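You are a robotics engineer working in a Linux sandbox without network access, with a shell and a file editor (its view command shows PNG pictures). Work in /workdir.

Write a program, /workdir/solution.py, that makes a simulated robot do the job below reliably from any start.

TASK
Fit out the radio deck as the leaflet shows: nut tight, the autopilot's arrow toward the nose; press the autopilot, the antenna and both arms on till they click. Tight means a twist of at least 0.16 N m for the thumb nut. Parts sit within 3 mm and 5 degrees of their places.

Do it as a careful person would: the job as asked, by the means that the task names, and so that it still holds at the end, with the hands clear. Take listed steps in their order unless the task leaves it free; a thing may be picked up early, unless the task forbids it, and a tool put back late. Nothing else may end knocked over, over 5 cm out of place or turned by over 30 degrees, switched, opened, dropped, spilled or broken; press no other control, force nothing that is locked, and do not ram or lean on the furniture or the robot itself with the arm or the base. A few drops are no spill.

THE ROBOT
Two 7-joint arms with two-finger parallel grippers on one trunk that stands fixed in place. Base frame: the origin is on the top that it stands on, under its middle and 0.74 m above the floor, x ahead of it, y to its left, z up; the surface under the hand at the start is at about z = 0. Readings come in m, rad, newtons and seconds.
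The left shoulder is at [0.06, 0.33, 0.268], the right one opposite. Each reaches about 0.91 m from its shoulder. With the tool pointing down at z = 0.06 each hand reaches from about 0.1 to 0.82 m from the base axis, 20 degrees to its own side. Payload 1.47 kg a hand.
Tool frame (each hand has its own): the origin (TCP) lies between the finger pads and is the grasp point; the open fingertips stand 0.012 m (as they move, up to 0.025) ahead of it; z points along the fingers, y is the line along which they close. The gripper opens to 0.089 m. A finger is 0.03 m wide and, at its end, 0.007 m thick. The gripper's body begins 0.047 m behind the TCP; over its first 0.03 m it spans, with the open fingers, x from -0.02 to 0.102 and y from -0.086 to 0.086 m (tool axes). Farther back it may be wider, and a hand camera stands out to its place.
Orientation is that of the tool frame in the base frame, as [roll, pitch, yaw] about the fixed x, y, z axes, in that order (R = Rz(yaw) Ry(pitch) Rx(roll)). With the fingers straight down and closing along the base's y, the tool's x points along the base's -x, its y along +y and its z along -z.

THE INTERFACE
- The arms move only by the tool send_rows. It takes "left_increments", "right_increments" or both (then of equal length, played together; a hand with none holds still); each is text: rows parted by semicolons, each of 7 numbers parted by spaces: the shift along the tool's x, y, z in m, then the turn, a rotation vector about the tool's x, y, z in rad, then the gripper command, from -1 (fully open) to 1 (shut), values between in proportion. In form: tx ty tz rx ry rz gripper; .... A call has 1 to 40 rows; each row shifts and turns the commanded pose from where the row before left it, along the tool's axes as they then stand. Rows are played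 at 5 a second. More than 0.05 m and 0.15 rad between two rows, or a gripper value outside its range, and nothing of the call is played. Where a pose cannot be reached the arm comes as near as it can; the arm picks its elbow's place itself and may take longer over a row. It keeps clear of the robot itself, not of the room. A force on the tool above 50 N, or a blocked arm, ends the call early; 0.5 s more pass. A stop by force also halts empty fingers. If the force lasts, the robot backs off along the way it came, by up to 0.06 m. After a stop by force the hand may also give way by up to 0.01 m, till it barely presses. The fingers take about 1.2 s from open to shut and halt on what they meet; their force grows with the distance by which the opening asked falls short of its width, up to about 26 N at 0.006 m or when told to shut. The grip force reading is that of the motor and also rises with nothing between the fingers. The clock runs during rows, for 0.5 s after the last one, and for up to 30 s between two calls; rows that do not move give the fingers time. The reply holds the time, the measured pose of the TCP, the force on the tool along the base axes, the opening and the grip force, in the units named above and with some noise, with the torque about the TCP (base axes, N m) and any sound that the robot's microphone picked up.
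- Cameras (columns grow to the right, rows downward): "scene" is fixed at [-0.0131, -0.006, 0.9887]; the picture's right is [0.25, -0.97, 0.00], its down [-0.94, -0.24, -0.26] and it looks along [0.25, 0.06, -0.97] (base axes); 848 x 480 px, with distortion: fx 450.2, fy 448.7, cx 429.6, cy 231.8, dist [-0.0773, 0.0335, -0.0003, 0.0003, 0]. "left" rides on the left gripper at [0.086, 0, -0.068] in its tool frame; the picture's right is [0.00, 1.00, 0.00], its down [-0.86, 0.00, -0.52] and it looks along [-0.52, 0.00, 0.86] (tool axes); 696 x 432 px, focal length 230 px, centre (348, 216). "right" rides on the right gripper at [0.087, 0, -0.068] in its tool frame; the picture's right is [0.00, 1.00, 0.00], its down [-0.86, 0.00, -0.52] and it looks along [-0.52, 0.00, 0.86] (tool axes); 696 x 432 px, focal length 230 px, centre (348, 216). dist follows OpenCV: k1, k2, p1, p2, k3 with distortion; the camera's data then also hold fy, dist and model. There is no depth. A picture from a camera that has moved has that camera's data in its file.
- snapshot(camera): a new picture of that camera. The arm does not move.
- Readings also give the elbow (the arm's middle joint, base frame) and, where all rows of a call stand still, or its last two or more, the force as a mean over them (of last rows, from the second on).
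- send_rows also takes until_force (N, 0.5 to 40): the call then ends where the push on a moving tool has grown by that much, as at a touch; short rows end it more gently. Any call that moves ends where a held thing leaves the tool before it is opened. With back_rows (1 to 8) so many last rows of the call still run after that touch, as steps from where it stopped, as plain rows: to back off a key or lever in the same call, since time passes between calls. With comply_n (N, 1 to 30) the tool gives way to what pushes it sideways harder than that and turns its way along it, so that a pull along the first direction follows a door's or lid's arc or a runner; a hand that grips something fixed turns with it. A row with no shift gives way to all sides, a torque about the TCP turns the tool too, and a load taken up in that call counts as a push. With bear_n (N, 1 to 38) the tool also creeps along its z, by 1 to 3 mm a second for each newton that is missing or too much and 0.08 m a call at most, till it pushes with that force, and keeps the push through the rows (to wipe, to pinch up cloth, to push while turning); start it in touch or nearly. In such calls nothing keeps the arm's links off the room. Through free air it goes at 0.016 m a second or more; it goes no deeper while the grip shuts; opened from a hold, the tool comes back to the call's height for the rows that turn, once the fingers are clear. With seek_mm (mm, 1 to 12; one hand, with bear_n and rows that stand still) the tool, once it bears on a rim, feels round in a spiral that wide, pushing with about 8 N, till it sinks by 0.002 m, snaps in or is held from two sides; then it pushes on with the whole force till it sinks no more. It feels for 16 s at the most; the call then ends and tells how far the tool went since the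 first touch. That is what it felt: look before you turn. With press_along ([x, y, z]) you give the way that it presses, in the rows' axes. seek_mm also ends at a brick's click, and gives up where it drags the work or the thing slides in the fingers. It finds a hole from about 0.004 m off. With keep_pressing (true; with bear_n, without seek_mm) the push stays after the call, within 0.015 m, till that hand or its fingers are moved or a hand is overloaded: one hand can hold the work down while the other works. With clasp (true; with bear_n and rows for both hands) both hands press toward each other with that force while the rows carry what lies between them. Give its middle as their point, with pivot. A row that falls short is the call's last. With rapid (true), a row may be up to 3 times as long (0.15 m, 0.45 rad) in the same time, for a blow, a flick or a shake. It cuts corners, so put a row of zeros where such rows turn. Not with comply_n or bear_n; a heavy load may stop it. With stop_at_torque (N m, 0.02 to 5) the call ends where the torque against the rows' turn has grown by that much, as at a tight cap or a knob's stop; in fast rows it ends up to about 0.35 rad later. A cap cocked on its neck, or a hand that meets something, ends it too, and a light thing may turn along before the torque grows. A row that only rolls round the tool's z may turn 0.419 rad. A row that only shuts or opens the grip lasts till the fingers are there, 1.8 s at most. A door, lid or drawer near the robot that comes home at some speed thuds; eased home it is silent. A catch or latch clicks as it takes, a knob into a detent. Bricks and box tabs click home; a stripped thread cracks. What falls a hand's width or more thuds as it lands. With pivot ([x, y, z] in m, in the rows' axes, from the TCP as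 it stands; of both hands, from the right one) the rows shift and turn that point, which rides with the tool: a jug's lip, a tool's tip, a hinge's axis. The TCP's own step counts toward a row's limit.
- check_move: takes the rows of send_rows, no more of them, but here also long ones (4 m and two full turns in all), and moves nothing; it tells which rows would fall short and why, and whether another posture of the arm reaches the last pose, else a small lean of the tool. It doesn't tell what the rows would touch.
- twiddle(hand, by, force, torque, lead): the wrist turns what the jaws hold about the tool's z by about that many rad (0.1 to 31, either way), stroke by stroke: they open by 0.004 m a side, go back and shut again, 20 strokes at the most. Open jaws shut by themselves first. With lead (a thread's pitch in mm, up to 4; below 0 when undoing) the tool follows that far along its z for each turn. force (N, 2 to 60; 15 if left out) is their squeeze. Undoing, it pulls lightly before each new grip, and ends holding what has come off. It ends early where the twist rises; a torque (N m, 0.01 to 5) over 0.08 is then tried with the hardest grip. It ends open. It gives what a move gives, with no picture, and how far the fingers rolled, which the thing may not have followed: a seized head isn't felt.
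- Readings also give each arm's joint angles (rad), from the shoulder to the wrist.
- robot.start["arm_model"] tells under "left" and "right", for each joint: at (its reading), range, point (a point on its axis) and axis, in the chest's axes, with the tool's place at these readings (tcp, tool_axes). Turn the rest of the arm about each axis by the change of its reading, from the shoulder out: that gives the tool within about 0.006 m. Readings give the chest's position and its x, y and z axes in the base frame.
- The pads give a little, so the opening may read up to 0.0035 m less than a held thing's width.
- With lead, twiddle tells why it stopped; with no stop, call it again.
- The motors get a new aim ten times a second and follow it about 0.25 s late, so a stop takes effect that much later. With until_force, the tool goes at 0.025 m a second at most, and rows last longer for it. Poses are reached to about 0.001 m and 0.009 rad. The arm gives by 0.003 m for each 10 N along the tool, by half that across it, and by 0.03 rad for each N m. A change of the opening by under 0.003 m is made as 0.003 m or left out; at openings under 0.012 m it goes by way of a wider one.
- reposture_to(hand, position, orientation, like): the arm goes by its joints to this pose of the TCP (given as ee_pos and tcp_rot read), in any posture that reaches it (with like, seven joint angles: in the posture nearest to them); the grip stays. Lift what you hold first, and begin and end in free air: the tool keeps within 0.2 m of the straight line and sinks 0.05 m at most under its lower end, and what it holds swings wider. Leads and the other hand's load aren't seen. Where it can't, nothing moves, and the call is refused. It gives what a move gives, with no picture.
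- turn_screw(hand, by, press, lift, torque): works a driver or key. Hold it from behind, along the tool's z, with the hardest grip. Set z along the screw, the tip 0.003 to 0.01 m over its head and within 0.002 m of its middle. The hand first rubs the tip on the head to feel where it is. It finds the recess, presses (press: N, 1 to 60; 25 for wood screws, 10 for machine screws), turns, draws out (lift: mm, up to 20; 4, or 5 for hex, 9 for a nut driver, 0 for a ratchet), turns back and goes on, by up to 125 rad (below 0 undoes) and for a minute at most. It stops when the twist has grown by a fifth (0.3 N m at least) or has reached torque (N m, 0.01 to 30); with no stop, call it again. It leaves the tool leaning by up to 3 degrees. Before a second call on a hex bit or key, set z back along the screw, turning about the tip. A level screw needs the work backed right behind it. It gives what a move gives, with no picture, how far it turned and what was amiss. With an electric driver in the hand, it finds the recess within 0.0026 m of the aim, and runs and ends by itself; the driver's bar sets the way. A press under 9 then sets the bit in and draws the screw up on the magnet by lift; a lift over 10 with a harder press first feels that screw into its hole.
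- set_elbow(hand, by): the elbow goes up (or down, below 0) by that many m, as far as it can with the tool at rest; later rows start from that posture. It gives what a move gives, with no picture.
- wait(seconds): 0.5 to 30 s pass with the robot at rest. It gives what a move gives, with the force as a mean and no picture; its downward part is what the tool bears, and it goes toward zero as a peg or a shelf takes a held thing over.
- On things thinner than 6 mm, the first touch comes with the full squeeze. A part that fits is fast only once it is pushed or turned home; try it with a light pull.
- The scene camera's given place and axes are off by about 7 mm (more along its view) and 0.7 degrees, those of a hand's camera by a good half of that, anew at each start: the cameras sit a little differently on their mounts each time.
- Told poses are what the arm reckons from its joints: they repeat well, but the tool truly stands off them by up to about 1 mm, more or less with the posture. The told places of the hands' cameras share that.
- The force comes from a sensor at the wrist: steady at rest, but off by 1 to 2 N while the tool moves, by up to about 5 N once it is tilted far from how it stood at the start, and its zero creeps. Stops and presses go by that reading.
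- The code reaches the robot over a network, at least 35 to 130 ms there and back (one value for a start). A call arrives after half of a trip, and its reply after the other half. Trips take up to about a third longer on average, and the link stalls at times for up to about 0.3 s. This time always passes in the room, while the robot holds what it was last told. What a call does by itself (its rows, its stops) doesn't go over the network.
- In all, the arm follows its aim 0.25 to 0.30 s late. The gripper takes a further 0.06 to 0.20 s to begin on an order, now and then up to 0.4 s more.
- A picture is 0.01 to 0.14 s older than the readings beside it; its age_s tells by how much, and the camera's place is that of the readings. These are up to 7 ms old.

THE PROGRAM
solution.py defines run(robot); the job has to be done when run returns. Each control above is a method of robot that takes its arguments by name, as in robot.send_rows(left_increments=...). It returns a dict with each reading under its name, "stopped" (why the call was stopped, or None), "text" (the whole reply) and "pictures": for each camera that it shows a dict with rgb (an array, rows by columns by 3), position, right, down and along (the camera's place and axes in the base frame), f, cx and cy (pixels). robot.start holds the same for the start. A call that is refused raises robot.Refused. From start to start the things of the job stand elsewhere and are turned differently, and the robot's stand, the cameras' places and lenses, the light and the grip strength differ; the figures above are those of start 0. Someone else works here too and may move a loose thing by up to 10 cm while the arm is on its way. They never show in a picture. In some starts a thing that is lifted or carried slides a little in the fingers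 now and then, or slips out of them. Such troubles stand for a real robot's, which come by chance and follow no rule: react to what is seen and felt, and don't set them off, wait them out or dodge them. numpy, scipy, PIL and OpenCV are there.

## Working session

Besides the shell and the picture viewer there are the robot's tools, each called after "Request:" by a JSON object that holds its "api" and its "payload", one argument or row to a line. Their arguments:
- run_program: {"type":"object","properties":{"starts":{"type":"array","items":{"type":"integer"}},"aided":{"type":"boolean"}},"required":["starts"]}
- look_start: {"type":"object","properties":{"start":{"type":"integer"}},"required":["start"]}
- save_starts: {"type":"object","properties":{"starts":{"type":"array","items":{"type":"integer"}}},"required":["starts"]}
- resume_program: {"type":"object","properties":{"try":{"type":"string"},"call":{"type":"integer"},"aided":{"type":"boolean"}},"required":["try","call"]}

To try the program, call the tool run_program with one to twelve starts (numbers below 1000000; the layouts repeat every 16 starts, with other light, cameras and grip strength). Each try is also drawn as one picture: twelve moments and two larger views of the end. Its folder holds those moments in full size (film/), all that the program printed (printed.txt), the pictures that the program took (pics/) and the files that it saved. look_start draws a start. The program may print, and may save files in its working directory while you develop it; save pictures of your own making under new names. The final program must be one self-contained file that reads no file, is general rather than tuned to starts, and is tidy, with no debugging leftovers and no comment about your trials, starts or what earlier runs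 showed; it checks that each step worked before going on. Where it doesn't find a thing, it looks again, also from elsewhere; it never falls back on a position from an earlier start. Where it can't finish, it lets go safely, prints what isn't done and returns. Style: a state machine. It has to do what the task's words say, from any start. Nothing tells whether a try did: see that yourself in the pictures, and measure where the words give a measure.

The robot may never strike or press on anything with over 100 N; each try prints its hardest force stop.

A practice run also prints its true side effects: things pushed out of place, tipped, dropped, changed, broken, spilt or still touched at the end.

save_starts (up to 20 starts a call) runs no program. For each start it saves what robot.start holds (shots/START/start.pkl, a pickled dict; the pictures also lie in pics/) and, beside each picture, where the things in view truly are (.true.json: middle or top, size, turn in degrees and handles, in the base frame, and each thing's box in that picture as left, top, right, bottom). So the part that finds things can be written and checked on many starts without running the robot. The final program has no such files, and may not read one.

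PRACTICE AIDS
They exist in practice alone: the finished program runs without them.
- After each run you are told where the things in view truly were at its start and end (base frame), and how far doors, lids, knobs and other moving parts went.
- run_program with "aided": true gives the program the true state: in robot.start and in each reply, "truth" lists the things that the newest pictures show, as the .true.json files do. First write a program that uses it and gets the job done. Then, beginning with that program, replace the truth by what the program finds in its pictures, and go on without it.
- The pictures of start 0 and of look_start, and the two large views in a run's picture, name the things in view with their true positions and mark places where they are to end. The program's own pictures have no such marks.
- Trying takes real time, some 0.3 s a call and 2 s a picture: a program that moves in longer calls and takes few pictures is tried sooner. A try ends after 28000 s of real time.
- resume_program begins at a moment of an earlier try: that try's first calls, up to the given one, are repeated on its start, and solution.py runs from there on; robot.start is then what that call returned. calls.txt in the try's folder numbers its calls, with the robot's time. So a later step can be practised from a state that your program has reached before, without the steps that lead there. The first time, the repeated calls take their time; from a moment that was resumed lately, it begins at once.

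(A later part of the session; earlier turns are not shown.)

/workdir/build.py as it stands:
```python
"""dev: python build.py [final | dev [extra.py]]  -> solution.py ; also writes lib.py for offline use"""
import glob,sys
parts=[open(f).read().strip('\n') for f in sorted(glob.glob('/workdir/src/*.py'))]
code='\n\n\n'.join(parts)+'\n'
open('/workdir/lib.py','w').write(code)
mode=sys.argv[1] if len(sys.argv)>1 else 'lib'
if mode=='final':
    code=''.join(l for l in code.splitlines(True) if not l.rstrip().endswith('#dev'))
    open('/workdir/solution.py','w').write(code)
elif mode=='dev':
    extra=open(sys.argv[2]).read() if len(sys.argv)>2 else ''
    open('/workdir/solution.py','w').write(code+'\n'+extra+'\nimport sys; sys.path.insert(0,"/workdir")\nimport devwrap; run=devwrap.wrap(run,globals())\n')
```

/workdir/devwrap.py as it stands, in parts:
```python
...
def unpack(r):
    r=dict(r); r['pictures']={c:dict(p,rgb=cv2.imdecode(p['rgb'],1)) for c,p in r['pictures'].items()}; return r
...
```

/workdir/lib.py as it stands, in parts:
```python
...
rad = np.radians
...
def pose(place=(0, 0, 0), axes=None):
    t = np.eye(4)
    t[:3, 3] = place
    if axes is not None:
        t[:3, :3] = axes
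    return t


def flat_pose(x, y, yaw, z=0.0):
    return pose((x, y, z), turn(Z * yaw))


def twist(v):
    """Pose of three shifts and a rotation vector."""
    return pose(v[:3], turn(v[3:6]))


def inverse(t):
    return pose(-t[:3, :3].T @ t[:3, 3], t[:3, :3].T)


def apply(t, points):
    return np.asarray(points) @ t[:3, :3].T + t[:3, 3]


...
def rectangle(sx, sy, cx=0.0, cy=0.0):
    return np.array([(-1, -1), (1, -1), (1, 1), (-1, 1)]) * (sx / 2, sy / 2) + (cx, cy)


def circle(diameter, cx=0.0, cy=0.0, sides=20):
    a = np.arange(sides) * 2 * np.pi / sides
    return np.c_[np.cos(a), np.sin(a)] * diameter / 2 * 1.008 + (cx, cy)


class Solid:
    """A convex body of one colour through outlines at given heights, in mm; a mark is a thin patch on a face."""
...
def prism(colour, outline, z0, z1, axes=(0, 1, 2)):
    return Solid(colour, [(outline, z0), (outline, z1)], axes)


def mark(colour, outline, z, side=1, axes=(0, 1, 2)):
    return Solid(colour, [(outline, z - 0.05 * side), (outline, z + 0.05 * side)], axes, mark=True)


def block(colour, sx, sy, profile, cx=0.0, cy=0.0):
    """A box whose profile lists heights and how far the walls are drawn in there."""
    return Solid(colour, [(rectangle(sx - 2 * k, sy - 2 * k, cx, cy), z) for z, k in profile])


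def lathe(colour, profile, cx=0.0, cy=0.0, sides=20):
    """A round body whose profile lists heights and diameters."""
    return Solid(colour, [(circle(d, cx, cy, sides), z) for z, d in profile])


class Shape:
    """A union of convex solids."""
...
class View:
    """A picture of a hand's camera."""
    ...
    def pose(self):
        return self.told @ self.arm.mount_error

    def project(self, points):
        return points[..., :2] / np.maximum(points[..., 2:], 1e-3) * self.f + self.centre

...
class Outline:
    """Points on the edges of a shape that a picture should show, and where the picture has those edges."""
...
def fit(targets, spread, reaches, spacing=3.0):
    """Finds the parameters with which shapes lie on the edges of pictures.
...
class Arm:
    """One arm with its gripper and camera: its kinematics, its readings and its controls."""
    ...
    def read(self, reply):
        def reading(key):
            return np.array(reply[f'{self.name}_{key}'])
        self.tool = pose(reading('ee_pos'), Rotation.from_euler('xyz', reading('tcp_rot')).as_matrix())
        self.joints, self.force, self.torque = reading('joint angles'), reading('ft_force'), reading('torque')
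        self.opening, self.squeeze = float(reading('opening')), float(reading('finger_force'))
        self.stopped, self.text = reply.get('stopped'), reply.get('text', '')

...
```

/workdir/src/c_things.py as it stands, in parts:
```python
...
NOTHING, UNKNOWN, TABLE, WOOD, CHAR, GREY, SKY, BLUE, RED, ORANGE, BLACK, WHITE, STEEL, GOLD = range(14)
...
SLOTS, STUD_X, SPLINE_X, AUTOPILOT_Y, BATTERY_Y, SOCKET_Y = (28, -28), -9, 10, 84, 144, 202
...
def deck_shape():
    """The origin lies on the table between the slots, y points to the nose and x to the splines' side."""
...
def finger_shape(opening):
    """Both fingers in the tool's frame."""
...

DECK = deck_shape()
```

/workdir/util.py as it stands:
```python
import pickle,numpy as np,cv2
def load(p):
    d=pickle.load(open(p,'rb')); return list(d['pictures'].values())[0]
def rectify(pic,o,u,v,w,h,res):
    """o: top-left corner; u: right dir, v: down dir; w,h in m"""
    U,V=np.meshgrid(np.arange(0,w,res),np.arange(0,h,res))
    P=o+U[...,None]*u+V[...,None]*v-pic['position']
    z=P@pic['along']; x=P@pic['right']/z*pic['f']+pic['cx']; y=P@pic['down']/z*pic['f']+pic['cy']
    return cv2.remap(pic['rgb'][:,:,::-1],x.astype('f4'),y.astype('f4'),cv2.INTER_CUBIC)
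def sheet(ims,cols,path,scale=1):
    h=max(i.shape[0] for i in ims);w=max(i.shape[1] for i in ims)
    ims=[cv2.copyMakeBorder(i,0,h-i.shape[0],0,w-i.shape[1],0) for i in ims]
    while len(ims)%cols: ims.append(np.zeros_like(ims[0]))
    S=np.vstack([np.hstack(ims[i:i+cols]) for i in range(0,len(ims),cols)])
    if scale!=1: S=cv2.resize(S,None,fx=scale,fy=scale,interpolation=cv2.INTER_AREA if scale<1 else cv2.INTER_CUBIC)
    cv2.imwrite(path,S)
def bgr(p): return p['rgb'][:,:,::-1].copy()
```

Request:
{"api": "run_program", "payload": {
  "starts": [0,2,3,4,5,6,7,8,9,11],
  "aided": true
}}

```text
start 0: the program ran to its end; ended at 33 s after 21 calls; force stops 0; side effects: none; picture: runs/011_start0/film.png
truly, at the start (base frame, m): tail servo middle [0.27, -0.152, 0.022], turned -102.0 degrees; tail servo middle [0.372, -0.183, 0.022], turned -96.0 degrees; clamp bar middle [0.167, -0.119, 0.007], turned 131.0 degrees; battery pack middle [0.405, 0.187, 0.01], turned 40.0 degrees; servo arm middle [0.163, 0.072, 0.019], turned -108.0 degrees; servo arm middle [0.13, -0.031, 0.019], turned -108.0 degrees; thumb nut middle [0.394, 0.255, 0.01], turned -177.0 degrees; autopilot middle [0.176, 0.139, 0.009], turned 84.0 degrees; satellite antenna middle [0.21, 0.353, 0.021], turned -147.0 degrees; antenna holder middle [0.402, 0.335, 0.01], turned -90.0 degrees; radio deck leaflet middle [0.572, 0.118, 0.133], turned -92.0 degrees; receiver box middle [0.337, 0.51, 0.009], turned 0.0 degrees; blue mailer right lid wing middle [0.342, 0.62, 0.002], turned to 0.0 degrees (shut 90.0, open 0.0); yellow lead plug middle [0.319, -0.272, 0.005], turned -90.0 degrees; blue mailer right back ear middle [0.254, 0.61, 0.002], turned to 0.0 degrees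 (shut 90.0, open 0.0); blue mailer right inner wall middle [0.167, 0.531, 0.002], turned to 0.0 degrees (shut 90.0, open 0.0)
truly, at the end (base frame, m): tail servo middle [0.27, -0.152, 0.022], turned -102.0 degrees; tail servo middle [0.372, -0.183, 0.022], turned -96.0 degrees; clamp bar middle [0.167, -0.119, 0.007], turned 131.0 degrees; battery pack middle [0.405, 0.187, 0.01], turned 40.0 degrees; servo arm middle [0.163, 0.072, 0.019], turned -108.0 degrees; servo arm middle [0.13, -0.031, 0.019], turned -108.0 degrees; thumb nut middle [0.394, 0.255, 0.01], turned -177.0 degrees; autopilot middle [0.176, 0.139, 0.009], turned 84.0 degrees; satellite antenna middle [0.21, 0.353, 0.021], turned -147.0 degrees; radio deck leaflet middle [0.572, 0.118, 0.133], turned -92.0 degrees; peg strip middle [0.146, 0.021, 0.01], turned -108.0 degrees; yellow lead plug middle [0.319, -0.272, 0.005], turned -90.0 degrees; yellow lead plug middle [0.319, -0.32, 0.005], turned -90.0 degrees; yellow signal lead middle [0.225, -0.296, 0.003]; blue lead plug middle [0.319, -0.388, 0.005], turned -90.0 degrees; blue lead plug middle [0.319, -0.436, 0.005], turned -90.0 degrees
truly, parts that move: blue mailer right lid wing turns from 90 (shut) to 0 (open) degrees: 0 at the start, 0 to 0 on the way, 0 at the end; blue mailer right back ear turns from 90 (shut) to 0 (open) degrees: 0 at the start, 0 to 0 on the way, 0 at the end; blue mailer right inner wall turns from 90 (shut) to 0 (open) degrees: 0 at the start, 0 to 0 on the way, 0 at the end; blue mailer right wall top turns from 90 (shut) to 0 (open) degrees: 0 at the start, 0 to 0 on the way, 0 at the end

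start 2: the program ran to its end; ended at 34 s after 21 calls; force stops 0; side effects: none; picture: runs/011_start2/film.png
truly, at the start (base frame, m): tail servo middle [0.315, 0.001, 0.022], turned 44.0 degrees; tail servo middle [0.209, 0.225, 0.022], turned 15.0 degrees; clamp bar middle [0.422, 0.2, 0.007], turned -171.0 degrees; battery pack middle [0.176, 0.422, 0.01], turned 175.0 degrees; servo arm middle [0.18, 0.12, 0.019], turned -81.0 degrees; servo arm middle [0.198, 0.013, 0.019], turned -81.0 degrees; thumb nut middle [0.387, 0.258, 0.01], turned -83.0 degrees; autopilot middle [0.28, 0.395, 0.009], turned 140.0 degrees; satellite antenna middle [0.3, 0.476, 0.021], turned -154.0 degrees; blue mailer right front ear middle [0.08, 0.71, 0.002], turned to -0.0 degrees (shut 90.0, open 0.0); blue mailer front wall middle [0.079, 0.825, 0.002], turned to 0.0 degrees (shut 90.0, open 0.0); blue mailer right outer wall middle [0.167, 0.7, 0.002], turned to -0.0 degrees (shut 90.0, open 0.0); blue mailer right wall top middle [0.167, 0.665, 0.002], turned to 0.0 degrees (shut 90.0, open 0.0); blue mailer middle [0.167, 0.825, 0.002], turned -90.0 degrees; blue mailer right inner wall middle [0.167, 0.631, 0.002], turned to 0.0 degrees (shut 90.0, open 0.0); radio deck leaflet middle [0.578, 0.252, 0.133], turned -90.0 degrees
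truly, at the end (base frame, m): tail servo middle [0.315, 0.001, 0.022], turned 44.0 degrees; tail servo middle [0.209, 0.225, 0.022], turned 15.0 degrees; clamp bar middle [0.422, 0.2, 0.007], turned -171.0 degrees; battery pack middle [0.176, 0.422, 0.01], turned 175.0 degrees; servo arm middle [0.18, 0.12, 0.019], turned -81.0 degrees; servo arm middle [0.198, 0.013, 0.019], turned -81.0 degrees; thumb nut middle [0.387, 0.258, 0.01], turned -83.0 degrees; autopilot middle [0.28, 0.395, 0.009], turned 140.0 degrees; satellite antenna middle [0.3, 0.476, 0.021], turned -154.0 degrees; radio deck leaflet middle [0.578, 0.252, 0.133], turned -90.0 degrees; peg strip middle [0.189, 0.067, 0.01], turned -81.0 degrees; yellow lead plug middle [0.319, -0.172, 0.005], turned -90.0 degrees; yellow lead plug middle [0.319, -0.22, 0.005], turned -90.0 degrees; yellow signal lead middle [0.225, -0.196, 0.003]; blue lead plug middle [0.319, -0.336, 0.005], turned -90.0 degrees; blue lead plug middle [0.319, -0.288, 0.005], turned -90.0 degrees
truly, parts that move: blue mailer right front ear turns from 90 (shut) to 0 (open) degrees: -0 at the start, -0 to -0 on the way, -0 at the end; blue mailer front wall turns from 90 (shut) to 0 (open) degrees: 0 at the start, 0 to 0 on the way, 0 at the end; blue mailer right outer wall turns from 90 (shut) to 0 (open) degrees: -0 at the start, -0 to -0 on the way, -0 at the end; blue mailer right wall top turns from 90 (shut) to 0 (open) degrees: 0 at the start, 0 to 0 on the way, 0 at the end; blue mailer right inner wall turns from 90 (shut) to 0 (open) degrees: 0 at the start, 0 to 0 on the way, 0 at the end; blue mailer right back ear turns from 90 (shut) to 0 (open) degrees: 0 at the start, 0 to 0 on the way, 0 at the end; blue mailer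 right lid wing turns from 90 (shut) to 0 (open) degrees: 0 at the start, 0 to 0 on the way, 0 at the end

start 3: the program ran to its end; ended at 31 s after 21 calls; force stops 0; side effects: none; picture: runs/011_start3/film.png
truly, at the start (base frame, m): tail servo middle [0.44, -0.016, 0.022], turned 167.0 degrees; tail servo middle [0.447, 0.106, 0.022], turned 24.0 degrees; clamp bar middle [0.254, 0.336, 0.007], turned -112.0 degrees; battery pack middle [0.341, 0.375, 0.01], turned -145.0 degrees; servo arm middle [0.173, 0.234, 0.019], turned -76.0 degrees; servo arm middle [0.199, 0.129, 0.019], turned -76.0 degrees; thumb nut middle [0.251, -0.038, 0.01], turned -135.0 degrees; autopilot middle [0.478, 0.277, 0.009], turned 4.0 degrees; satellite antenna middle [0.473, 0.454, 0.021], turned 121.0 degrees; antenna holder middle [0.452, 0.385, 0.01], turned -90.0 degrees; receiver box middle [0.387, 0.56, 0.009], turned 0.0 degrees; radio deck leaflet middle [0.628, 0.211, 0.133], turned -92.0 degrees; yellow lead plug middle [0.369, -0.222, 0.005], turned -90.0 degrees; peg strip middle [0.186, 0.181, 0.01], turned -76.0 degrees; blue mailer right inner wall middle [0.217, 0.581, 0.002], turned to 0.0 degrees (shut 90.0, open 0.0); blue mailer right wall top middle [0.217, 0.615, 0.002], turned to 0.0 degrees (shut 90.0, open 0.0)
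truly, at the end (base frame, m): tail servo middle [0.44, -0.016, 0.022], turned 167.0 degrees; tail servo middle [0.447, 0.106, 0.022], turned 24.0 degrees; clamp bar middle [0.254, 0.336, 0.007], turned -112.0 degrees; battery pack middle [0.341, 0.375, 0.01], turned -145.0 degrees; servo arm middle [0.173, 0.234, 0.019], turned -76.0 degrees; servo arm middle [0.199, 0.129, 0.019], turned -76.0 degrees; thumb nut middle [0.251, -0.038, 0.01], turned -135.0 degrees; autopilot middle [0.478, 0.277, 0.009], turned 4.0 degrees; satellite antenna middle [0.473, 0.454, 0.021], turned 121.0 degrees; radio deck leaflet middle [0.628, 0.211, 0.133], turned -92.0 degrees; yellow lead plug middle [0.369, -0.222, 0.005], turned -90.0 degrees; peg strip middle [0.186, 0.181, 0.01], turned -76.0 degrees; yellow lead plug middle [0.369, -0.27, 0.005], turned -90.0 degrees; yellow signal lead middle [0.275, -0.246, 0.003]; blue signal lead middle [0.275, -0.362, 0.003]; blue lead plug middle [0.369, -0.338, 0.005], turned -90.0 degrees
truly, parts that move: blue mailer right inner wall turns from 90 (shut) to 0 (open) degrees: 0 at the start, 0 to 0 on the way, 0 at the end; blue mailer right wall top turns from 90 (shut) to 0 (open) degrees: 0 at the start, 0 to 0 on the way, 0 at the end; blue mailer right back ear turns from 90 (shut) to 0 (open) degrees: 0 at the start, 0 to 0 on the way, 0 at the end; blue mailer right lid wing turns from 90 (shut) to 0 (open) degrees: 0 at the start, 0 to 0 on the way, 0 at the end; blue mailer right outer wall turns from 90 (shut) to 0 (open) degrees: -0 at the start, -0 to -0 on the way, -0 at the end

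start 4: the program ran to its end; ended at 33 s after 21 calls; force stops 0; side effects: none; picture: runs/011_start4/film.png
truly, at the start (base frame, m): tail servo middle [0.12, 0.021, 0.022], turned -80.0 degrees; tail servo middle [0.312, -0.219, 0.022], turned -42.0 degrees; clamp bar middle [0.255, -0.101, 0.007], turned 158.0 degrees; battery pack middle [0.08, 0.164, 0.01], turned -166.0 degrees; servo arm middle [0.205, 0.095, 0.019], turned -98.0 degrees; servo arm middle [0.189, -0.012, 0.019], turned -98.0 degrees; thumb nut middle [0.397, 0.221, 0.012], turned -95.0 degrees; autopilot middle [0.273, 0.335, 0.009], turned -162.0 degrees; satellite antenna middle [0.506, 0.372, 0.021], turned 90.0 degrees; radio deck leaflet middle [0.572, 0.03, 0.133], turned -92.0 degrees; antenna holder middle [0.402, 0.335, 0.01], turned -90.0 degrees; receiver box middle [0.337, 0.51, 0.009], turned 0.0 degrees; peg strip middle [0.197, 0.041, 0.01], turned -98.0 degrees; blue mailer right lid wing middle [0.342, 0.62, 0.002], turned to 0.0 degrees (shut 90.0, open 0.0); blue mailer right back ear middle [0.253, 0.61, 0.002], turned to 0.0 degrees (shut 90.0, open 0.0); blue mailer right inner wall middle [0.167, 0.531, 0.002], turned to 0.0 degrees (shut 90.0, open 0.0)
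truly, at the end (base frame, m): tail servo middle [0.12, 0.021, 0.022], turned -80.0 degrees; tail servo middle [0.312, -0.219, 0.022], turned -42.0 degrees; clamp bar middle [0.255, -0.101, 0.007], turned 158.0 degrees; battery pack middle [0.08, 0.164, 0.01], turned -166.0 degrees; servo arm middle [0.205, 0.095, 0.019], turned -98.0 degrees; servo arm middle [0.189, -0.012, 0.019], turned -98.0 degrees; thumb nut middle [0.397, 0.221, 0.012], turned -95.0 degrees; autopilot middle [0.273, 0.335, 0.009], turned -162.0 degrees; satellite antenna middle [0.506, 0.372, 0.021], turned 90.0 degrees; radio deck leaflet middle [0.572, 0.03, 0.133], turned -92.0 degrees; peg strip middle [0.197, 0.041, 0.01], turned -98.0 degrees; yellow lead plug middle [0.319, -0.272, 0.005], turned -90.0 degrees; yellow lead plug middle [0.319, -0.32, 0.005], turned -90.0 degrees; yellow signal lead middle [0.225, -0.296, 0.003]; blue lead plug middle [0.319, -0.388, 0.005], turned -90.0 degrees; blue lead plug middle [0.319, -0.436, 0.005], turned -90.0 degrees
truly, parts that move: blue mailer right lid wing turns from 90 (shut) to 0 (open) degrees: 0 at the start, 0 to 0 on the way, 0 at the end; blue mailer right back ear turns from 90 (shut) to 0 (open) degrees: 0 at the start, 0 to 0 on the way, 0 at the end; blue mailer right inner wall turns from 90 (shut) to 0 (open) degrees: 0 at the start, 0 to 0 on the way, 0 at the end; blue mailer right wall top turns from 90 (shut) to 0 (open) degrees: 0 at the start, 0 to 0 on the way, 0 at the end; blue mailer right outer wall turns from 90 (shut) to 0 (open) degrees: -0 at the start, -0 to -0 on the way, -0 at the end

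start 5: the program ran to its end; ended at 32 s after 21 calls; force stops 0; side effects: none; picture: runs/011_start5/film.png
truly, at the start (base frame, m): tail servo middle [0.243, 0.211, 0.022], turned -56.0 degrees; tail servo middle [0.431, 0.205, 0.022], turned -1.0 degrees; clamp bar middle [0.088, 0.066, 0.007], turned 65.0 degrees; battery pack middle [0.173, 0.251, 0.01], turned -27.0 degrees; servo arm middle [0.221, 0.127, 0.019], turned -94.0 degrees; servo arm middle [0.213, 0.019, 0.019], turned -94.0 degrees; thumb nut middle [0.082, 0.096, 0.011], turned -121.0 degrees; autopilot middle [0.446, 0.468, 0.009], turned -28.0 degrees; satellite antenna middle [0.479, 0.139, 0.014], turned -47.0 degrees; receiver box middle [0.387, 0.56, 0.009], turned 0.0 degrees; antenna holder middle [0.452, 0.385, 0.01], turned -90.0 degrees; blue mailer right lid wing middle [0.392, 0.67, 0.002], turned to 0.0 degrees (shut 90.0, open 0.0); blue mailer right back ear middle [0.304, 0.66, 0.002], turned to 0.0 degrees (shut 90.0, open 0.0); blue mailer right inner wall middle [0.217, 0.581, 0.002], turned to 0.0 degrees (shut 90.0, open 0.0); blue mailer right wall top middle [0.217, 0.615, 0.002], turned to 0.0 degrees (shut 90.0, open 0.0); radio deck leaflet middle [0.606, 0.157, 0.133], turned -89.0 degrees
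truly, at the end (base frame, m): tail servo middle [0.243, 0.211, 0.022], turned -56.0 degrees; tail servo middle [0.431, 0.205, 0.022], turned -1.0 degrees; clamp bar middle [0.088, 0.066, 0.007], turned 65.0 degrees; battery pack middle [0.173, 0.251, 0.01], turned -27.0 degrees; servo arm middle [0.221, 0.127, 0.019], turned -94.0 degrees; servo arm middle [0.213, 0.019, 0.019], turned -94.0 degrees; thumb nut middle [0.082, 0.096, 0.011], turned -121.0 degrees; autopilot middle [0.446, 0.468, 0.009], turned -28.0 degrees; satellite antenna middle [0.479, 0.139, 0.014], turned -47.0 degrees; radio deck leaflet middle [0.606, 0.157, 0.133], turned -89.0 degrees; peg strip middle [0.217, 0.073, 0.01], turned -94.0 degrees; yellow lead plug middle [0.369, -0.222, 0.005], turned -90.0 degrees; yellow lead plug middle [0.369, -0.27, 0.005], turned -90.0 degrees; yellow signal lead middle [0.275, -0.246, 0.003]; blue signal lead middle [0.275, -0.362, 0.003]; blue lead plug middle [0.369, -0.338, 0.005], turned -90.0 degrees
truly, parts that move: blue mailer right lid wing turns from 90 (shut) to 0 (open) degrees: 0 at the start, 0 to 0 on the way, 0 at the end; blue mailer right back ear turns from 90 (shut) to 0 (open) degrees: 0 at the start, 0 to 0 on the way, 0 at the end; blue mailer right inner wall turns from 90 (shut) to 0 (open) degrees: 0 at the start, 0 to 0 on the way, 0 at the end; blue mailer right wall top turns from 90 (shut) to 0 (open) degrees: 0 at the start, 0 to 0 on the way, 0 at the end; blue mailer right outer wall turns from 90 (shut) to 0 (open) degrees: -0 at the start, -0 to -0 on the way, -0 at the end

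start 6: the program ran to its end; ended at 32 s after 21 calls; force stops 0; side effects: none; picture: runs/011_start6/film.png
truly, at the start (base frame, m): tail servo middle [0.182, -0.084, 0.022], turned 99.0 degrees; tail servo middle [0.374, -0.107, 0.022], turned 160.0 degrees; clamp bar middle [0.158, 0.271, 0.007], turned 91.0 degrees; battery pack middle [0.064, 0.227, 0.01], turned -128.0 degrees; servo arm middle [0.159, 0.143, 0.019], turned -127.0 degrees; servo arm middle [0.094, 0.056, 0.019], turned -127.0 degrees; thumb nut middle [0.226, 0.258, 0.01], turned 76.0 degrees; autopilot middle [0.26, 0.335, 0.009], turned 135.0 degrees; satellite antenna middle [0.339, 0.283, 0.021], turned 174.0 degrees; radio deck leaflet middle [0.562, 0.115, 0.133], turned -92.0 degrees; antenna holder middle [0.402, 0.335, 0.01], turned -90.0 degrees; receiver box middle [0.337, 0.51, 0.009], turned 0.0 degrees; blue mailer right lid wing middle [0.342, 0.62, 0.002], turned to 0.0 degrees (shut 90.0, open 0.0); blue mailer right back ear middle [0.254, 0.61, 0.002], turned to 0.0 degrees (shut 90.0, open 0.0); blue mailer right inner wall middle [0.167, 0.531, 0.002], turned to 0.0 degrees (shut 90.0, open 0.0); blue mailer right wall top middle [0.167, 0.565, 0.002], turned to 0.0 degrees (shut 90.0, open 0.0)
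truly, at the end (base frame, m): tail servo middle [0.182, -0.084, 0.022], turned 99.0 degrees; tail servo middle [0.374, -0.107, 0.022], turned 160.0 degrees; clamp bar middle [0.158, 0.271, 0.007], turned 91.0 degrees; battery pack middle [0.064, 0.227, 0.01], turned -128.0 degrees; servo arm middle [0.159, 0.143, 0.019], turned -127.0 degrees; servo arm middle [0.094, 0.056, 0.019], turned -127.0 degrees; thumb nut middle [0.226, 0.258, 0.01], turned 76.0 degrees; autopilot middle [0.26, 0.335, 0.009], turned 135.0 degrees; satellite antenna middle [0.339, 0.283, 0.021], turned 174.0 degrees; radio deck leaflet middle [0.562, 0.115, 0.133], turned -92.0 degrees; yellow lead plug middle [0.319, -0.272, 0.005], turned -90.0 degrees; peg strip middle [0.126, 0.099, 0.01], turned -127.0 degrees; yellow lead plug middle [0.319, -0.32, 0.005], turned -90.0 degrees; yellow signal lead middle [0.225, -0.296, 0.003]; blue lead plug middle [0.319, -0.388, 0.005], turned -90.0 degrees; blue lead plug middle [0.319, -0.436, 0.005], turned -90.0 degrees
truly, parts that move: blue mailer right lid wing turns from 90 (shut) to 0 (open) degrees: 0 at the start, 0 to 0 on the way, 0 at the end; blue mailer right back ear turns from 90 (shut) to 0 (open) degrees: 0 at the start, 0 to 0 on the way, 0 at the end; blue mailer right inner wall turns from 90 (shut) to 0 (open) degrees: 0 at the start, 0 to 0 on the way, 0 at the end; blue mailer right wall top turns from 90 (shut) to 0 (open) degrees: 0 at the start, 0 to 0 on the way, 0 at the end

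start 7: the program ran to its end; ended at 32 s after 21 calls; force stops 0; side effects: none; picture: runs/011_start7/film.png
truly, at the start (base frame, m): tail servo middle [0.452, 0.211, 0.022], turned 60.0 degrees; tail servo middle [0.458, 0.088, 0.022], turned -61.0 degrees; clamp bar middle [0.104, 0.104, 0.007], turned -168.0 degrees; battery pack middle [0.294, 0.42, 0.01], turned -43.0 degrees; servo arm middle [0.246, 0.131, 0.019], turned -75.0 degrees; servo arm middle [0.275, 0.027, 0.019], turned -75.0 degrees; thumb nut middle [0.235, 0.323, 0.01], turned -167.0 degrees; autopilot middle [0.254, 0.216, 0.009], turned 37.0 degrees; satellite antenna middle [0.122, 0.211, 0.021], turned -169.0 degrees; receiver box middle [0.387, 0.56, 0.009], turned 0.0 degrees; antenna holder middle [0.452, 0.385, 0.01], turned -90.0 degrees; blue mailer right lid wing middle [0.392, 0.67, 0.002], turned to 0.0 degrees (shut 90.0, open 0.0); blue mailer right back ear middle [0.303, 0.66, 0.002], turned to 0.0 degrees (shut 90.0, open 0.0); blue mailer right inner wall middle [0.217, 0.581, 0.002], turned to 0.0 degrees (shut 90.0, open 0.0); radio deck leaflet middle [0.601, 0.146, 0.133], turned -89.0 degrees; blue mailer right wall top middle [0.217, 0.615, 0.002], turned to 0.0 degrees (shut 90.0, open 0.0)
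truly, at the end (base frame, m): tail servo middle [0.452, 0.211, 0.022], turned 60.0 degrees; tail servo middle [0.458, 0.088, 0.022], turned -61.0 degrees; clamp bar middle [0.104, 0.104, 0.007], turned -168.0 degrees; battery pack middle [0.294, 0.42, 0.01], turned -43.0 degrees; servo arm middle [0.246, 0.131, 0.019], turned -75.0 degrees; servo arm middle [0.275, 0.027, 0.019], turned -75.0 degrees; thumb nut middle [0.235, 0.323, 0.01], turned -167.0 degrees; autopilot middle [0.254, 0.216, 0.009], turned 37.0 degrees; satellite antenna middle [0.122, 0.211, 0.021], turned -169.0 degrees; radio deck leaflet middle [0.601, 0.146, 0.133], turned -89.0 degrees; peg strip middle [0.26, 0.079, 0.01], turned -75.0 degrees; yellow lead plug middle [0.369, -0.222, 0.005], turned -90.0 degrees; yellow lead plug middle [0.369, -0.27, 0.005], turned -90.0 degrees; yellow signal lead middle [0.275, -0.246, 0.003]; blue signal lead middle [0.275, -0.362, 0.003]; blue lead plug middle [0.369, -0.338, 0.005], turned -90.0 degrees
truly, parts that move: blue mailer right lid wing turns from 90 (shut) to 0 (open) degrees: 0 at the start, 0 to 0 on the way, 0 at the end; blue mailer right back ear turns from 90 (shut) to 0 (open) degrees: 0 at the start, 0 to 0 on the way, 0 at the end; blue mailer right inner wall turns from 90 (shut) to 0 (open) degrees: 0 at the start, 0 to 0 on the way, 0 at the end; blue mailer right wall top turns from 90 (shut) to 0 (open) degrees: 0 at the start, 0 to 0 on the way, 0 at the end

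start 8: the program ran to its end; ended at 32 s after 21 calls; force stops 0; side effects: none; picture: runs/011_start8/film.png
truly, at the start (base frame, m): tail servo middle [0.39, 0.025, 0.022], turned -10.0 degrees; tail servo middle [0.46, 0.19, 0.022], turned -81.0 degrees; clamp bar middle [0.107, 0.211, 0.007], turned 139.0 degrees; battery pack middle [0.157, 0.421, 0.01], turned -152.0 degrees; servo arm middle [0.243, 0.223, 0.019], turned -96.0 degrees; servo arm middle [0.232, 0.115, 0.019], turned -96.0 degrees; thumb nut middle [0.274, 0.18, 0.01], turned -136.0 degrees; autopilot middle [0.29, 0.343, 0.009], turned 48.0 degrees; satellite antenna middle [0.372, 0.504, 0.021], turned 71.0 degrees; antenna holder middle [0.452, 0.485, 0.01], turned -90.0 degrees; peg strip middle [0.237, 0.169, 0.01], turned -96.0 degrees; yellow lead plug middle [0.369, -0.122, 0.005], turned -90.0 degrees; receiver box middle [0.387, 0.66, 0.009], turned 0.0 degrees; radio deck leaflet middle [0.618, 0.289, 0.133], turned -94.0 degrees; yellow lead plug middle [0.369, -0.17, 0.005], turned -90.0 degrees; yellow signal lead middle [0.275, -0.146, 0.003]
truly, at the end (base frame, m): tail servo middle [0.39, 0.025, 0.022], turned -10.0 degrees; tail servo middle [0.46, 0.19, 0.022], turned -81.0 degrees; clamp bar middle [0.107, 0.211, 0.007], turned 139.0 degrees; battery pack middle [0.157, 0.421, 0.01], turned -152.0 degrees; servo arm middle [0.243, 0.223, 0.019], turned -96.0 degrees; servo arm middle [0.232, 0.115, 0.019], turned -96.0 degrees; thumb nut middle [0.274, 0.18, 0.01], turned -136.0 degrees; autopilot middle [0.29, 0.343, 0.009], turned 48.0 degrees; satellite antenna middle [0.372, 0.504, 0.021], turned 71.0 degrees; radio deck leaflet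 middle [0.618, 0.289, 0.133], turned -94.0 degrees; peg strip middle [0.237, 0.169, 0.01], turned -96.0 degrees; yellow lead plug middle [0.369, -0.122, 0.005], turned -90.0 degrees; yellow lead plug middle [0.369, -0.17, 0.005], turned -90.0 degrees; yellow signal lead middle [0.275, -0.146, 0.003]; blue lead plug middle [0.369, -0.286, 0.005], turned -90.0 degrees; blue signal lead middle [0.275, -0.262, 0.003]
truly, parts that move: blue mailer right inner wall turns from 90 (shut) to 0 (open) degrees: 0 at the start, 0 to 0 on the way, 0 at the end; blue mailer right lid wing turns from 90 (shut) to 0 (open) degrees: 0 at the start, 0 to 0 on the way, 0 at the end; blue mailer right back ear turns from 90 (shut) to 0 (open) degrees: 0 at the start, 0 to 0 on the way, 0 at the end; blue mailer right wall top turns from 90 (shut) to 0 (open) degrees: 0 at the start, 0 to 0 on the way, 0 at the end

start 9: the program ran to its end; ended at 33 s after 21 calls; force stops 0; side effects: none; picture: runs/011_start9/film.png
truly, at the start (base frame, m): tail servo middle [0.233, 0.478, 0.022], turned -48.0 degrees; tail servo middle [0.409, 0.056, 0.022], turned -107.0 degrees; clamp bar middle [0.197, 0.536, 0.007], turned 166.0 degrees; battery pack middle [0.367, 0.434, 0.01], turned 98.0 degrees; servo arm middle [0.232, 0.282, 0.019], turned -129.0 degrees; servo arm middle [0.164, 0.197, 0.019], turned -129.0 degrees; thumb nut middle [0.162, 0.487, 0.01], turned 67.0 degrees; autopilot middle [0.374, 0.529, 0.009], turned 46.0 degrees; satellite antenna middle [0.472, 0.201, 0.021], turned 79.0 degrees; radio deck leaflet middle [0.622, 0.219, 0.133], turned -90.0 degrees; blue mailer right front ear middle [0.13, 0.76, 0.002], turned to -0.0 degrees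 (shut 90.0, open 0.0); yellow lead plug middle [0.369, -0.122, 0.005], turned -90.0 degrees; blue mailer right wall top middle [0.217, 0.715, 0.002], turned to 0.0 degrees (shut 90.0, open 0.0); blue mailer right outer wall middle [0.217, 0.75, 0.002], turned to -0.0 degrees (shut 90.0, open 0.0); blue mailer right inner wall middle [0.217, 0.681, 0.002], turned to 0.0 degrees (shut 90.0, open 0.0); blue mailer front wall middle [0.129, 0.875, 0.002], turned to 0.0 degrees (shut 90.0, open 0.0)
truly, at the end (base frame, m): tail servo middle [0.233, 0.478, 0.022], turned -48.0 degrees; tail servo middle [0.409, 0.056, 0.022], turned -107.0 degrees; clamp bar middle [0.197, 0.536, 0.007], turned 166.0 degrees; battery pack middle [0.367, 0.434, 0.01], turned 98.0 degrees; servo arm middle [0.232, 0.282, 0.019], turned -129.0 degrees; servo arm middle [0.164, 0.197, 0.019], turned -129.0 degrees; autopilot middle [0.374, 0.529, 0.009], turned 46.0 degrees; satellite antenna middle [0.472, 0.201, 0.021], turned 79.0 degrees; radio deck leaflet middle [0.622, 0.219, 0.133], turned -90.0 degrees; yellow lead plug middle [0.369, -0.122, 0.005], turned -90.0 degrees; peg strip middle [0.198, 0.239, 0.01], turned -129.0 degrees; yellow lead plug middle [0.369, -0.17, 0.005], turned -90.0 degrees; yellow signal lead middle [0.275, -0.146, 0.003]; blue lead plug middle [0.369, -0.286, 0.005], turned -90.0 degrees; blue signal lead middle [0.275, -0.262, 0.003]; blue lead plug middle [0.369, -0.238, 0.005], turned -90.0 degrees
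truly, parts that move: blue mailer right front ear turns from 90 (shut) to 0 (open) degrees: -0 at the start, -0 to -0 on the way, -0 at the end; blue mailer right wall top turns from 90 (shut) to 0 (open) degrees: 0 at the start, 0 to 0 on the way, 0 at the end; blue mailer right outer wall turns from 90 (shut) to 0 (open) degrees: -0 at the start, -0 to -0 on the way, -0 at the end; blue mailer right inner wall turns from 90 (shut) to 0 (open) degrees: 0 at the start, 0 to 0 on the way, 0 at the end; blue mailer front wall turns from 90 (shut) to 0 (open) degrees: 0 at the start, 0 to 0 on the way, 0 at the end; blue mailer right lid wing turns from 90 (shut) to 0 (open) degrees: 0 at the start, 0 to 0 on the way, 0 at the end; blue mailer right back ear turns from 90 (shut) to 0 (open) degrees: 0 at the start, 0 to 0 on the way, 0 at the end

start 11: the program ran to its end; ended at 31 s after 21 calls; force stops 0; side effects: none; picture: runs/011_start11/film.png
truly, at the start (base frame, m): tail servo middle [0.188, 0.14, 0.022], turned -143.0 degrees; tail servo middle [0.434, 0.316, 0.022], turned -146.0 degrees; clamp bar middle [0.233, 0.449, 0.007], turned 65.0 degrees; battery pack middle [0.214, 0.602, 0.01], turned 9.0 degrees; servo arm middle [0.237, 0.368, 0.019], turned -91.0 degrees; servo arm middle [0.235, 0.26, 0.019], turned -91.0 degrees; thumb nut middle [0.171, 0.296, 0.01], turned 12.0 degrees; autopilot middle [0.363, 0.54, 0.009], turned -90.0 degrees; satellite antenna middle [0.158, 0.508, 0.021], turned 46.0 degrees; yellow lead plug middle [0.369, -0.022, 0.005], turned -90.0 degrees; yellow lead plug middle [0.369, -0.07, 0.005], turned -90.0 degrees; wiring chart middle [0.628, -0.22, 0.133], turned -90.0 degrees;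 blue lead plug middle [0.369, -0.138, 0.005], turned -90.0 degrees; blue mailer right front ear middle [0.13, 0.86, 0.002], turned to -0.0 degrees (shut 90.0, open 0.0); yellow signal lead middle [0.275, -0.046, 0.003]; blue mailer right inner wall middle [0.217, 0.781, 0.002], turned to 0.0 degrees (shut 90.0, open 0.0)
truly, at the end (base frame, m): tail servo middle [0.188, 0.14, 0.022], turned -143.0 degrees; tail servo middle [0.434, 0.316, 0.022], turned -146.0 degrees; clamp bar middle [0.233, 0.449, 0.007], turned 65.0 degrees; battery pack middle [0.214, 0.602, 0.01], turned 9.0 degrees; servo arm middle [0.237, 0.368, 0.019], turned -91.0 degrees; servo arm middle [0.235, 0.26, 0.019], turned -91.0 degrees; thumb nut middle [0.171, 0.296, 0.01], turned 12.0 degrees; autopilot middle [0.363, 0.54, 0.009], turned -90.0 degrees; satellite antenna middle [0.158, 0.508, 0.021], turned 46.0 degrees; radio deck leaflet middle [0.618, 0.32, 0.133], turned -89.0 degrees; peg strip middle [0.236, 0.314, 0.01], turned -91.0 degrees; yellow lead plug middle [0.369, -0.022, 0.005], turned -90.0 degrees; yellow lead plug middle [0.369, -0.07, 0.005], turned -90.0 degrees; yellow signal lead middle [0.275, -0.046, 0.003]; antenna holder middle [0.452, 0.585, 0.01], turned -90.0 degrees; blue lead plug middle [0.369, -0.186, 0.005], turned -90.0 degrees
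truly, parts that move: blue mailer right front ear turns from 90 (shut) to 0 (open) degrees: -0 at the start, -0 to -0 on the way, -0 at the end; blue mailer right inner wall turns from 90 (shut) to 0 (open) degrees: 0 at the start, 0 to 0 on the way, 0 at the end; blue mailer right wall top turns from 90 (shut) to 0 (open) degrees: 0 at the start, 0 to 0 on the way, 0 at the end; blue mailer right outer wall turns from 90 (shut) to 0 (open) degrees: -0 at the start, -0 to -0 on the way, -0 at the end; blue mailer right lid wing turns from 90 (shut) to 0 (open) degrees: 0 at the start, 0 to 0 on the way, 0 at the end; blue mailer right back ear turns from 90 (shut) to 0 (open) degrees: 0 at the start, 0 to 0 on the way, 0 at the end
```

```bash
cd /workdir
python - <<'E'
p='src/c_things.py'; s=open(p).read()
s=s.replace("\n\nDECK = deck_shape()\n",'''

def servo_shape():
    labels = [mark(WHITE, rectangle(30, 17, 0, 14), s * 10, s, (0, 2, 1)) for s in (-1, 1)]
    return Shape([block(BLUE, 40, 20, [(0, 1.4), (1.4, 0), (35.4, 0), (36.3, 0.9)]), prism(BLUE, rectangle(54, 19), 26.2, 28.7),
                  lathe(BLUE, [(36.3, 13), (38.3, 13)], SPLINE_X),
                  lathe(GOLD, [(38.3, 5.4), (44, 5.4), (44.8, 4)], SPLINE_X, 0, 12), *labels])


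def bar_shape():
    lips = [block(RED, 4, 13, [(0, 0.8), (0.8, 0), (6, 0)], s * 41) for s in (-1, 1)]
    hole = circle(6.6, sides=12)
    return Shape([prism(RED, rectangle(86, 13), 6, 12.8), mark(CHAR, hole, 12.8), mark(CHAR, hole, 6, -1), *lips])


def nut_shape():
    return Shape([lathe(BLACK, [(0, 13), (0.6, 14), (9, 14)]), lathe(BLACK, [(9, 25.3), (20, 25.3)])])


def servo_arm_shape():
    plate = np.array([(-18, -3.5), (0, -6), (18, -3.5), (18, 3.5), (0, 6), (-18, 3.5)])
    return Shape([lathe(WHITE, [(0, 11), (0.5, 12), (6, 12)]), prism(WHITE, plate, 6, 10)])


def battery_shape():
    return Shape([block(ORANGE, 70, 34, [(0, 1.8), (1.8, 0), (18.2, 0), (20, 1.8)]), mark(GREY, rectangle(60, 27), 20)])


def autopilot_shape():
    arrow = [mark(WHITE, np.array([(-10, 1.3), (10, 1.3), (0, 13)]), 17), mark(WHITE, rectangle(8, 14.3, 0, -5.85), 17)]
    return Shape([block(BLACK, 50, 36, [(0, 1.3), (1.3, 0), (15.7, 0), (17, 1.3)]), *arrow])


def antenna_shape():
    return Shape([lathe(BLACK, [(0, 7.6), (1, 9.6), (44, 9.6)], sides=12),
                  lathe(WHITE, [(44, 37.8), (45.6, 42), (54.2, 42), (57.7, 37.2)], sides=24)])


def strip_shape():
    pegs = [lathe(GREY, [(10, 10), (14, 10)], x, 0, 12) for x in (-54, 0, 54)]
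    return Shape([prism(GREY, rectangle(144, 40), 0, 10), *pegs])


def holder_shape():
    return Shape([lathe(GREY, [(0, 48), (3, 48)], sides=24), lathe(GREY, [(3, 17), (19.5, 17)])])


def board_shape():
    """A leaflet that leans back; the origin is the middle of its foot and x points behind it."""
    return Shape([Solid(WHITE, [(rectangle(3, 420, 1.5), 0), (rectangle(3, 420, 136.5), 265)])])


DECK, BOARD = deck_shape(), board_shape()
''')
open(p,'w').write(s)
E
python build.py && cat > devtools.py <<'E'
import sys,glob,pickle,time; sys.path.insert(0,'/workdir')
from lib import *
import lib,devwrap
from util import sheet
OFF={s:k for k,v in {(0.0,0.0):(0,4,6),(0.05,.25):(1,11),(0,.3):(13,),(.05,.15):(8,9,10),(0,.1):(2,),(.05,.05):(3,5,7,12,14,15)}.items() for s in v}
def true_deck(s): return flat_pose(.3117+OFF[s%16][0],.0406+OFF[s%16][1],0)
def views(d):
    """arms, list of views (with .n call number, .truth)"""
    c=devwrap.load(d)
    class R: start=devwrap.unpack(c[0][2])
    arms={h:Arm(R,h) for h in ('left','right')}; out=[]
    for i,(n,k,r) in enumerate(c[1:],1):
        if isinstance(r,str): continue
        if n=='snapshot' and k['camera'] in arms:
            v=View(devwrap.unpack(r)['pictures'][k['camera']],arms[k['camera']]); v.n=i; v.truth=r.get('truth'); out.append(v)
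        elif 'left_ee_pos' in r:
            for a in arms.values(): a.read(r)
    return arms,out
def surveys(): return {int(d.split('start')[1]):d for d in sorted(glob.glob('/workdir/runs/01[01]_start*'))}
def draw(view,items,box=None,scale=1,gain=1.3):
    """items: (shape, world pose[, colour])"""
    im=(view.rgb[:,:,::-1]*gain).clip(0,255).astype('u1')
    if box is None: box=(0,0,im.shape[1],im.shape[0])
    x0,y0,x1,y1=[max(0,int(b)) for b in box]
    im=cv2.resize(im[y0:y1,x0:x1],None,fx=scale,fy=scale,interpolation=cv2.INTER_CUBIC)
    for it in items:
        t=inverse(view.pose)@it[1]; o=Outline(view,it[0],t,(),max(1,4/scale))
        for p in (o.pixels+0.5-(x0,y0))*scale-0.5:
            cv2.circle(im,(int(round(p[0]*8)),int(round(p[1]*8))),5,it[2] if len(it)>2 else (0,255,0),-1,cv2.LINE_AA,3)
    return im
def crop(view,shape,t,size=240,m=1.5,items=None,gain=1.5):
    c=apply(inverse(view.pose)@t,shape.middle); u=view.project(c); r=max(12,shape.radius/c[2]*view.f*m)
    return draw(view,[(shape,t)] if items is None else items,(u[0]-r,u[1]-r,u[0]+r,u[1]+r),size/(2*r),gain)
E
cat > dev/label.py <<'E'
from devtools import *
SH={'tail servo':(servo_shape(),0),'clamp bar':(bar_shape(),0),'thumb nut':(nut_shape(),0),'servo arm':(servo_arm_shape(),90),'battery pack':(battery_shape(),90),'autopilot':(autopilot_shape(),-90),'satellite antenna':(antenna_shape(),0),'peg strip':(strip_shape(),0),'antenna holder':(holder_shape(),0)}
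def calib(s,V):
    D=true_deck(s)
    def tg(v): return (v,DECK,lambda x:inverse(v.told@twist(x[:6]))@D@flat_pose(*x[6:]),lambda x:[(finger_shape(v.opening),inverse(v.arm.mount@twist(x[:6])))])
    x,cov,sup=fit([tg(v) for v in V],[.004]*3+[.01]*3+[.01,.01,.03],[12,8,5,3,2,2])
    V[0].arm.mount_error=twist(x[:6]); return x,sup,D@flat_pose(*x[6:])
def truth(V):
    T={}
    for v in V:
        for t in v.truth:
            if 'centre' in t: T[(t['name'],tuple(t['centre']))]=t
    out=[]
    for (n,c),t in T.items():
        if n in SH and not t['tilt']:
            sh,dy=SH[n]; out.append((n,sh,flat_pose(c[0],c[1],rad(t['yaw']+dy),t['foot_top_z'][0])))
        if n in('radio deck leaflet','wiring chart'): out.append((n,BOARD,flat_pose(c[0],c[1],rad(t['yaw']+90))@pose((-.0965,0,0))))
    return out
if __name__=='__main__':
    res={}
    for s,d in surveys().items():
        arms,V=views(d); x,sup,D=calib(s,V[1:7]); res[s]=(x,D)
        print(s,(x*1000).round(1),np.round(sup,2),round(V[0].grain,2))
        if s in(13,):
            it=[(sh,t) for n,sh,t in truth(V)]+[(DECK,D)]
            sheet([draw(V[i],it+[(finger_shape(V[i].opening),V[i].tool,(0,0,255))],scale=1.4) for i in (0,2,5,8)],2,'view/a.png')
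    pickle.dump(res,open('dev/cal.pkl','wb'))
E
PYTHONPATH=. python dev/label.py
```

```text
Traceback (most recent call last):
  File "/workdir/dev/label.py", line 1, in <module>
    from devtools import *
  File "/workdir/devtools.py", line 2, in <module>
    from lib import *
  File "/workdir/lib.py", line 3, in <module>
    import cv2
ModuleNotFoundError: No module named 'cv2'
```

```bash
cd /workdir && echo $PYTHONPATH; cat > py <<'E'
#!/bin/sh
cd /workdir; export OMP_NUM_THREADS=1 OPENBLAS_NUM_THREADS=1; PYTHONPATH=/workdir:/workdir/dev:$PYTHONPATH exec python "$@"
E
chmod +x py; time ./py dev/label.py
```

```text
1 [ 1.7  0.2 -4.5  0.5  6.4 -1.6 -0.2  0.3  0.6] [0.95 0.97 0.98 0.97 0.99 0.99] 1.5
13 [ 0.2 -1.  -9.1 -0.9 -3.2 -3.2  1.2 -0.2  0.8] [0.96 0.97 0.98 0.97 0.98 0.98] 1.5
0 [ 0.5  0.6 -0.3 -0.5  6.8 -4.6  0.2 -0.   0.3] [0.99 0.99 0.98 0.97 0.99 0.99] 1.61
11 [ 0.4  3.1 -6.2 -4.2 -2.6 -1.5  0.8 -0.5 -1.7] [0.97 0.98 0.98 0.98 0.99 0.99] 2.0
2 [ 1.8 -4.2  4.2 -3.5 -0.5 -6.3  0.6 -1.2  1.1] [0.99 0.97 0.96 0.98 0.99 0.99] 1.28
3 [-0.   2.4  0.9  8.6  0.8  0.4  0.1 -0.4 -0.3] [0.98 0.96 0.94 0.95 0.98 0.98] 1.78
4 [-4.9  0.3  9.6  1.  -0.2 -4.4 -0.  -0.1  1.5] [0.99 0.98 0.96 0.97 0.99 0.99] 1.28
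5 [ 1.  -0.6 -3.2  7.2 -0.6  0.4  1.  -0.2 -0.6] [0.98 0.97 0.96 0.98 0.98 0.97] 1.22
6 [-0.9 -0.2 -5.   1.5  0.7  0.8  0.8 -0.3  0.5] [0.98 0.98 0.98 0.97 0.98 0.98] 0.83
7 [-2.8  1.8  2.2  2.3 -2.4  6.3 -0.6 -0.4  0.1] [0.98 0.97 0.97 0.97 0.98 0.99] 1.28
8 [-1.8 -2.1 -0.5  0.1 -1.9  2.1  0.1  0.  -0.3] [0.96 0.96 0.97 0.98 0.98 0.98] 0.78
9 [-3.6  5.  -3.6  1.5 -5.9 -3.3  0.1 -0.2  1.2] [0.95 0.95 0.94 0.96 0.97 0.95] 0.94
real	0m5.583s
user	0m5.358s
sys	0m0.138s
```

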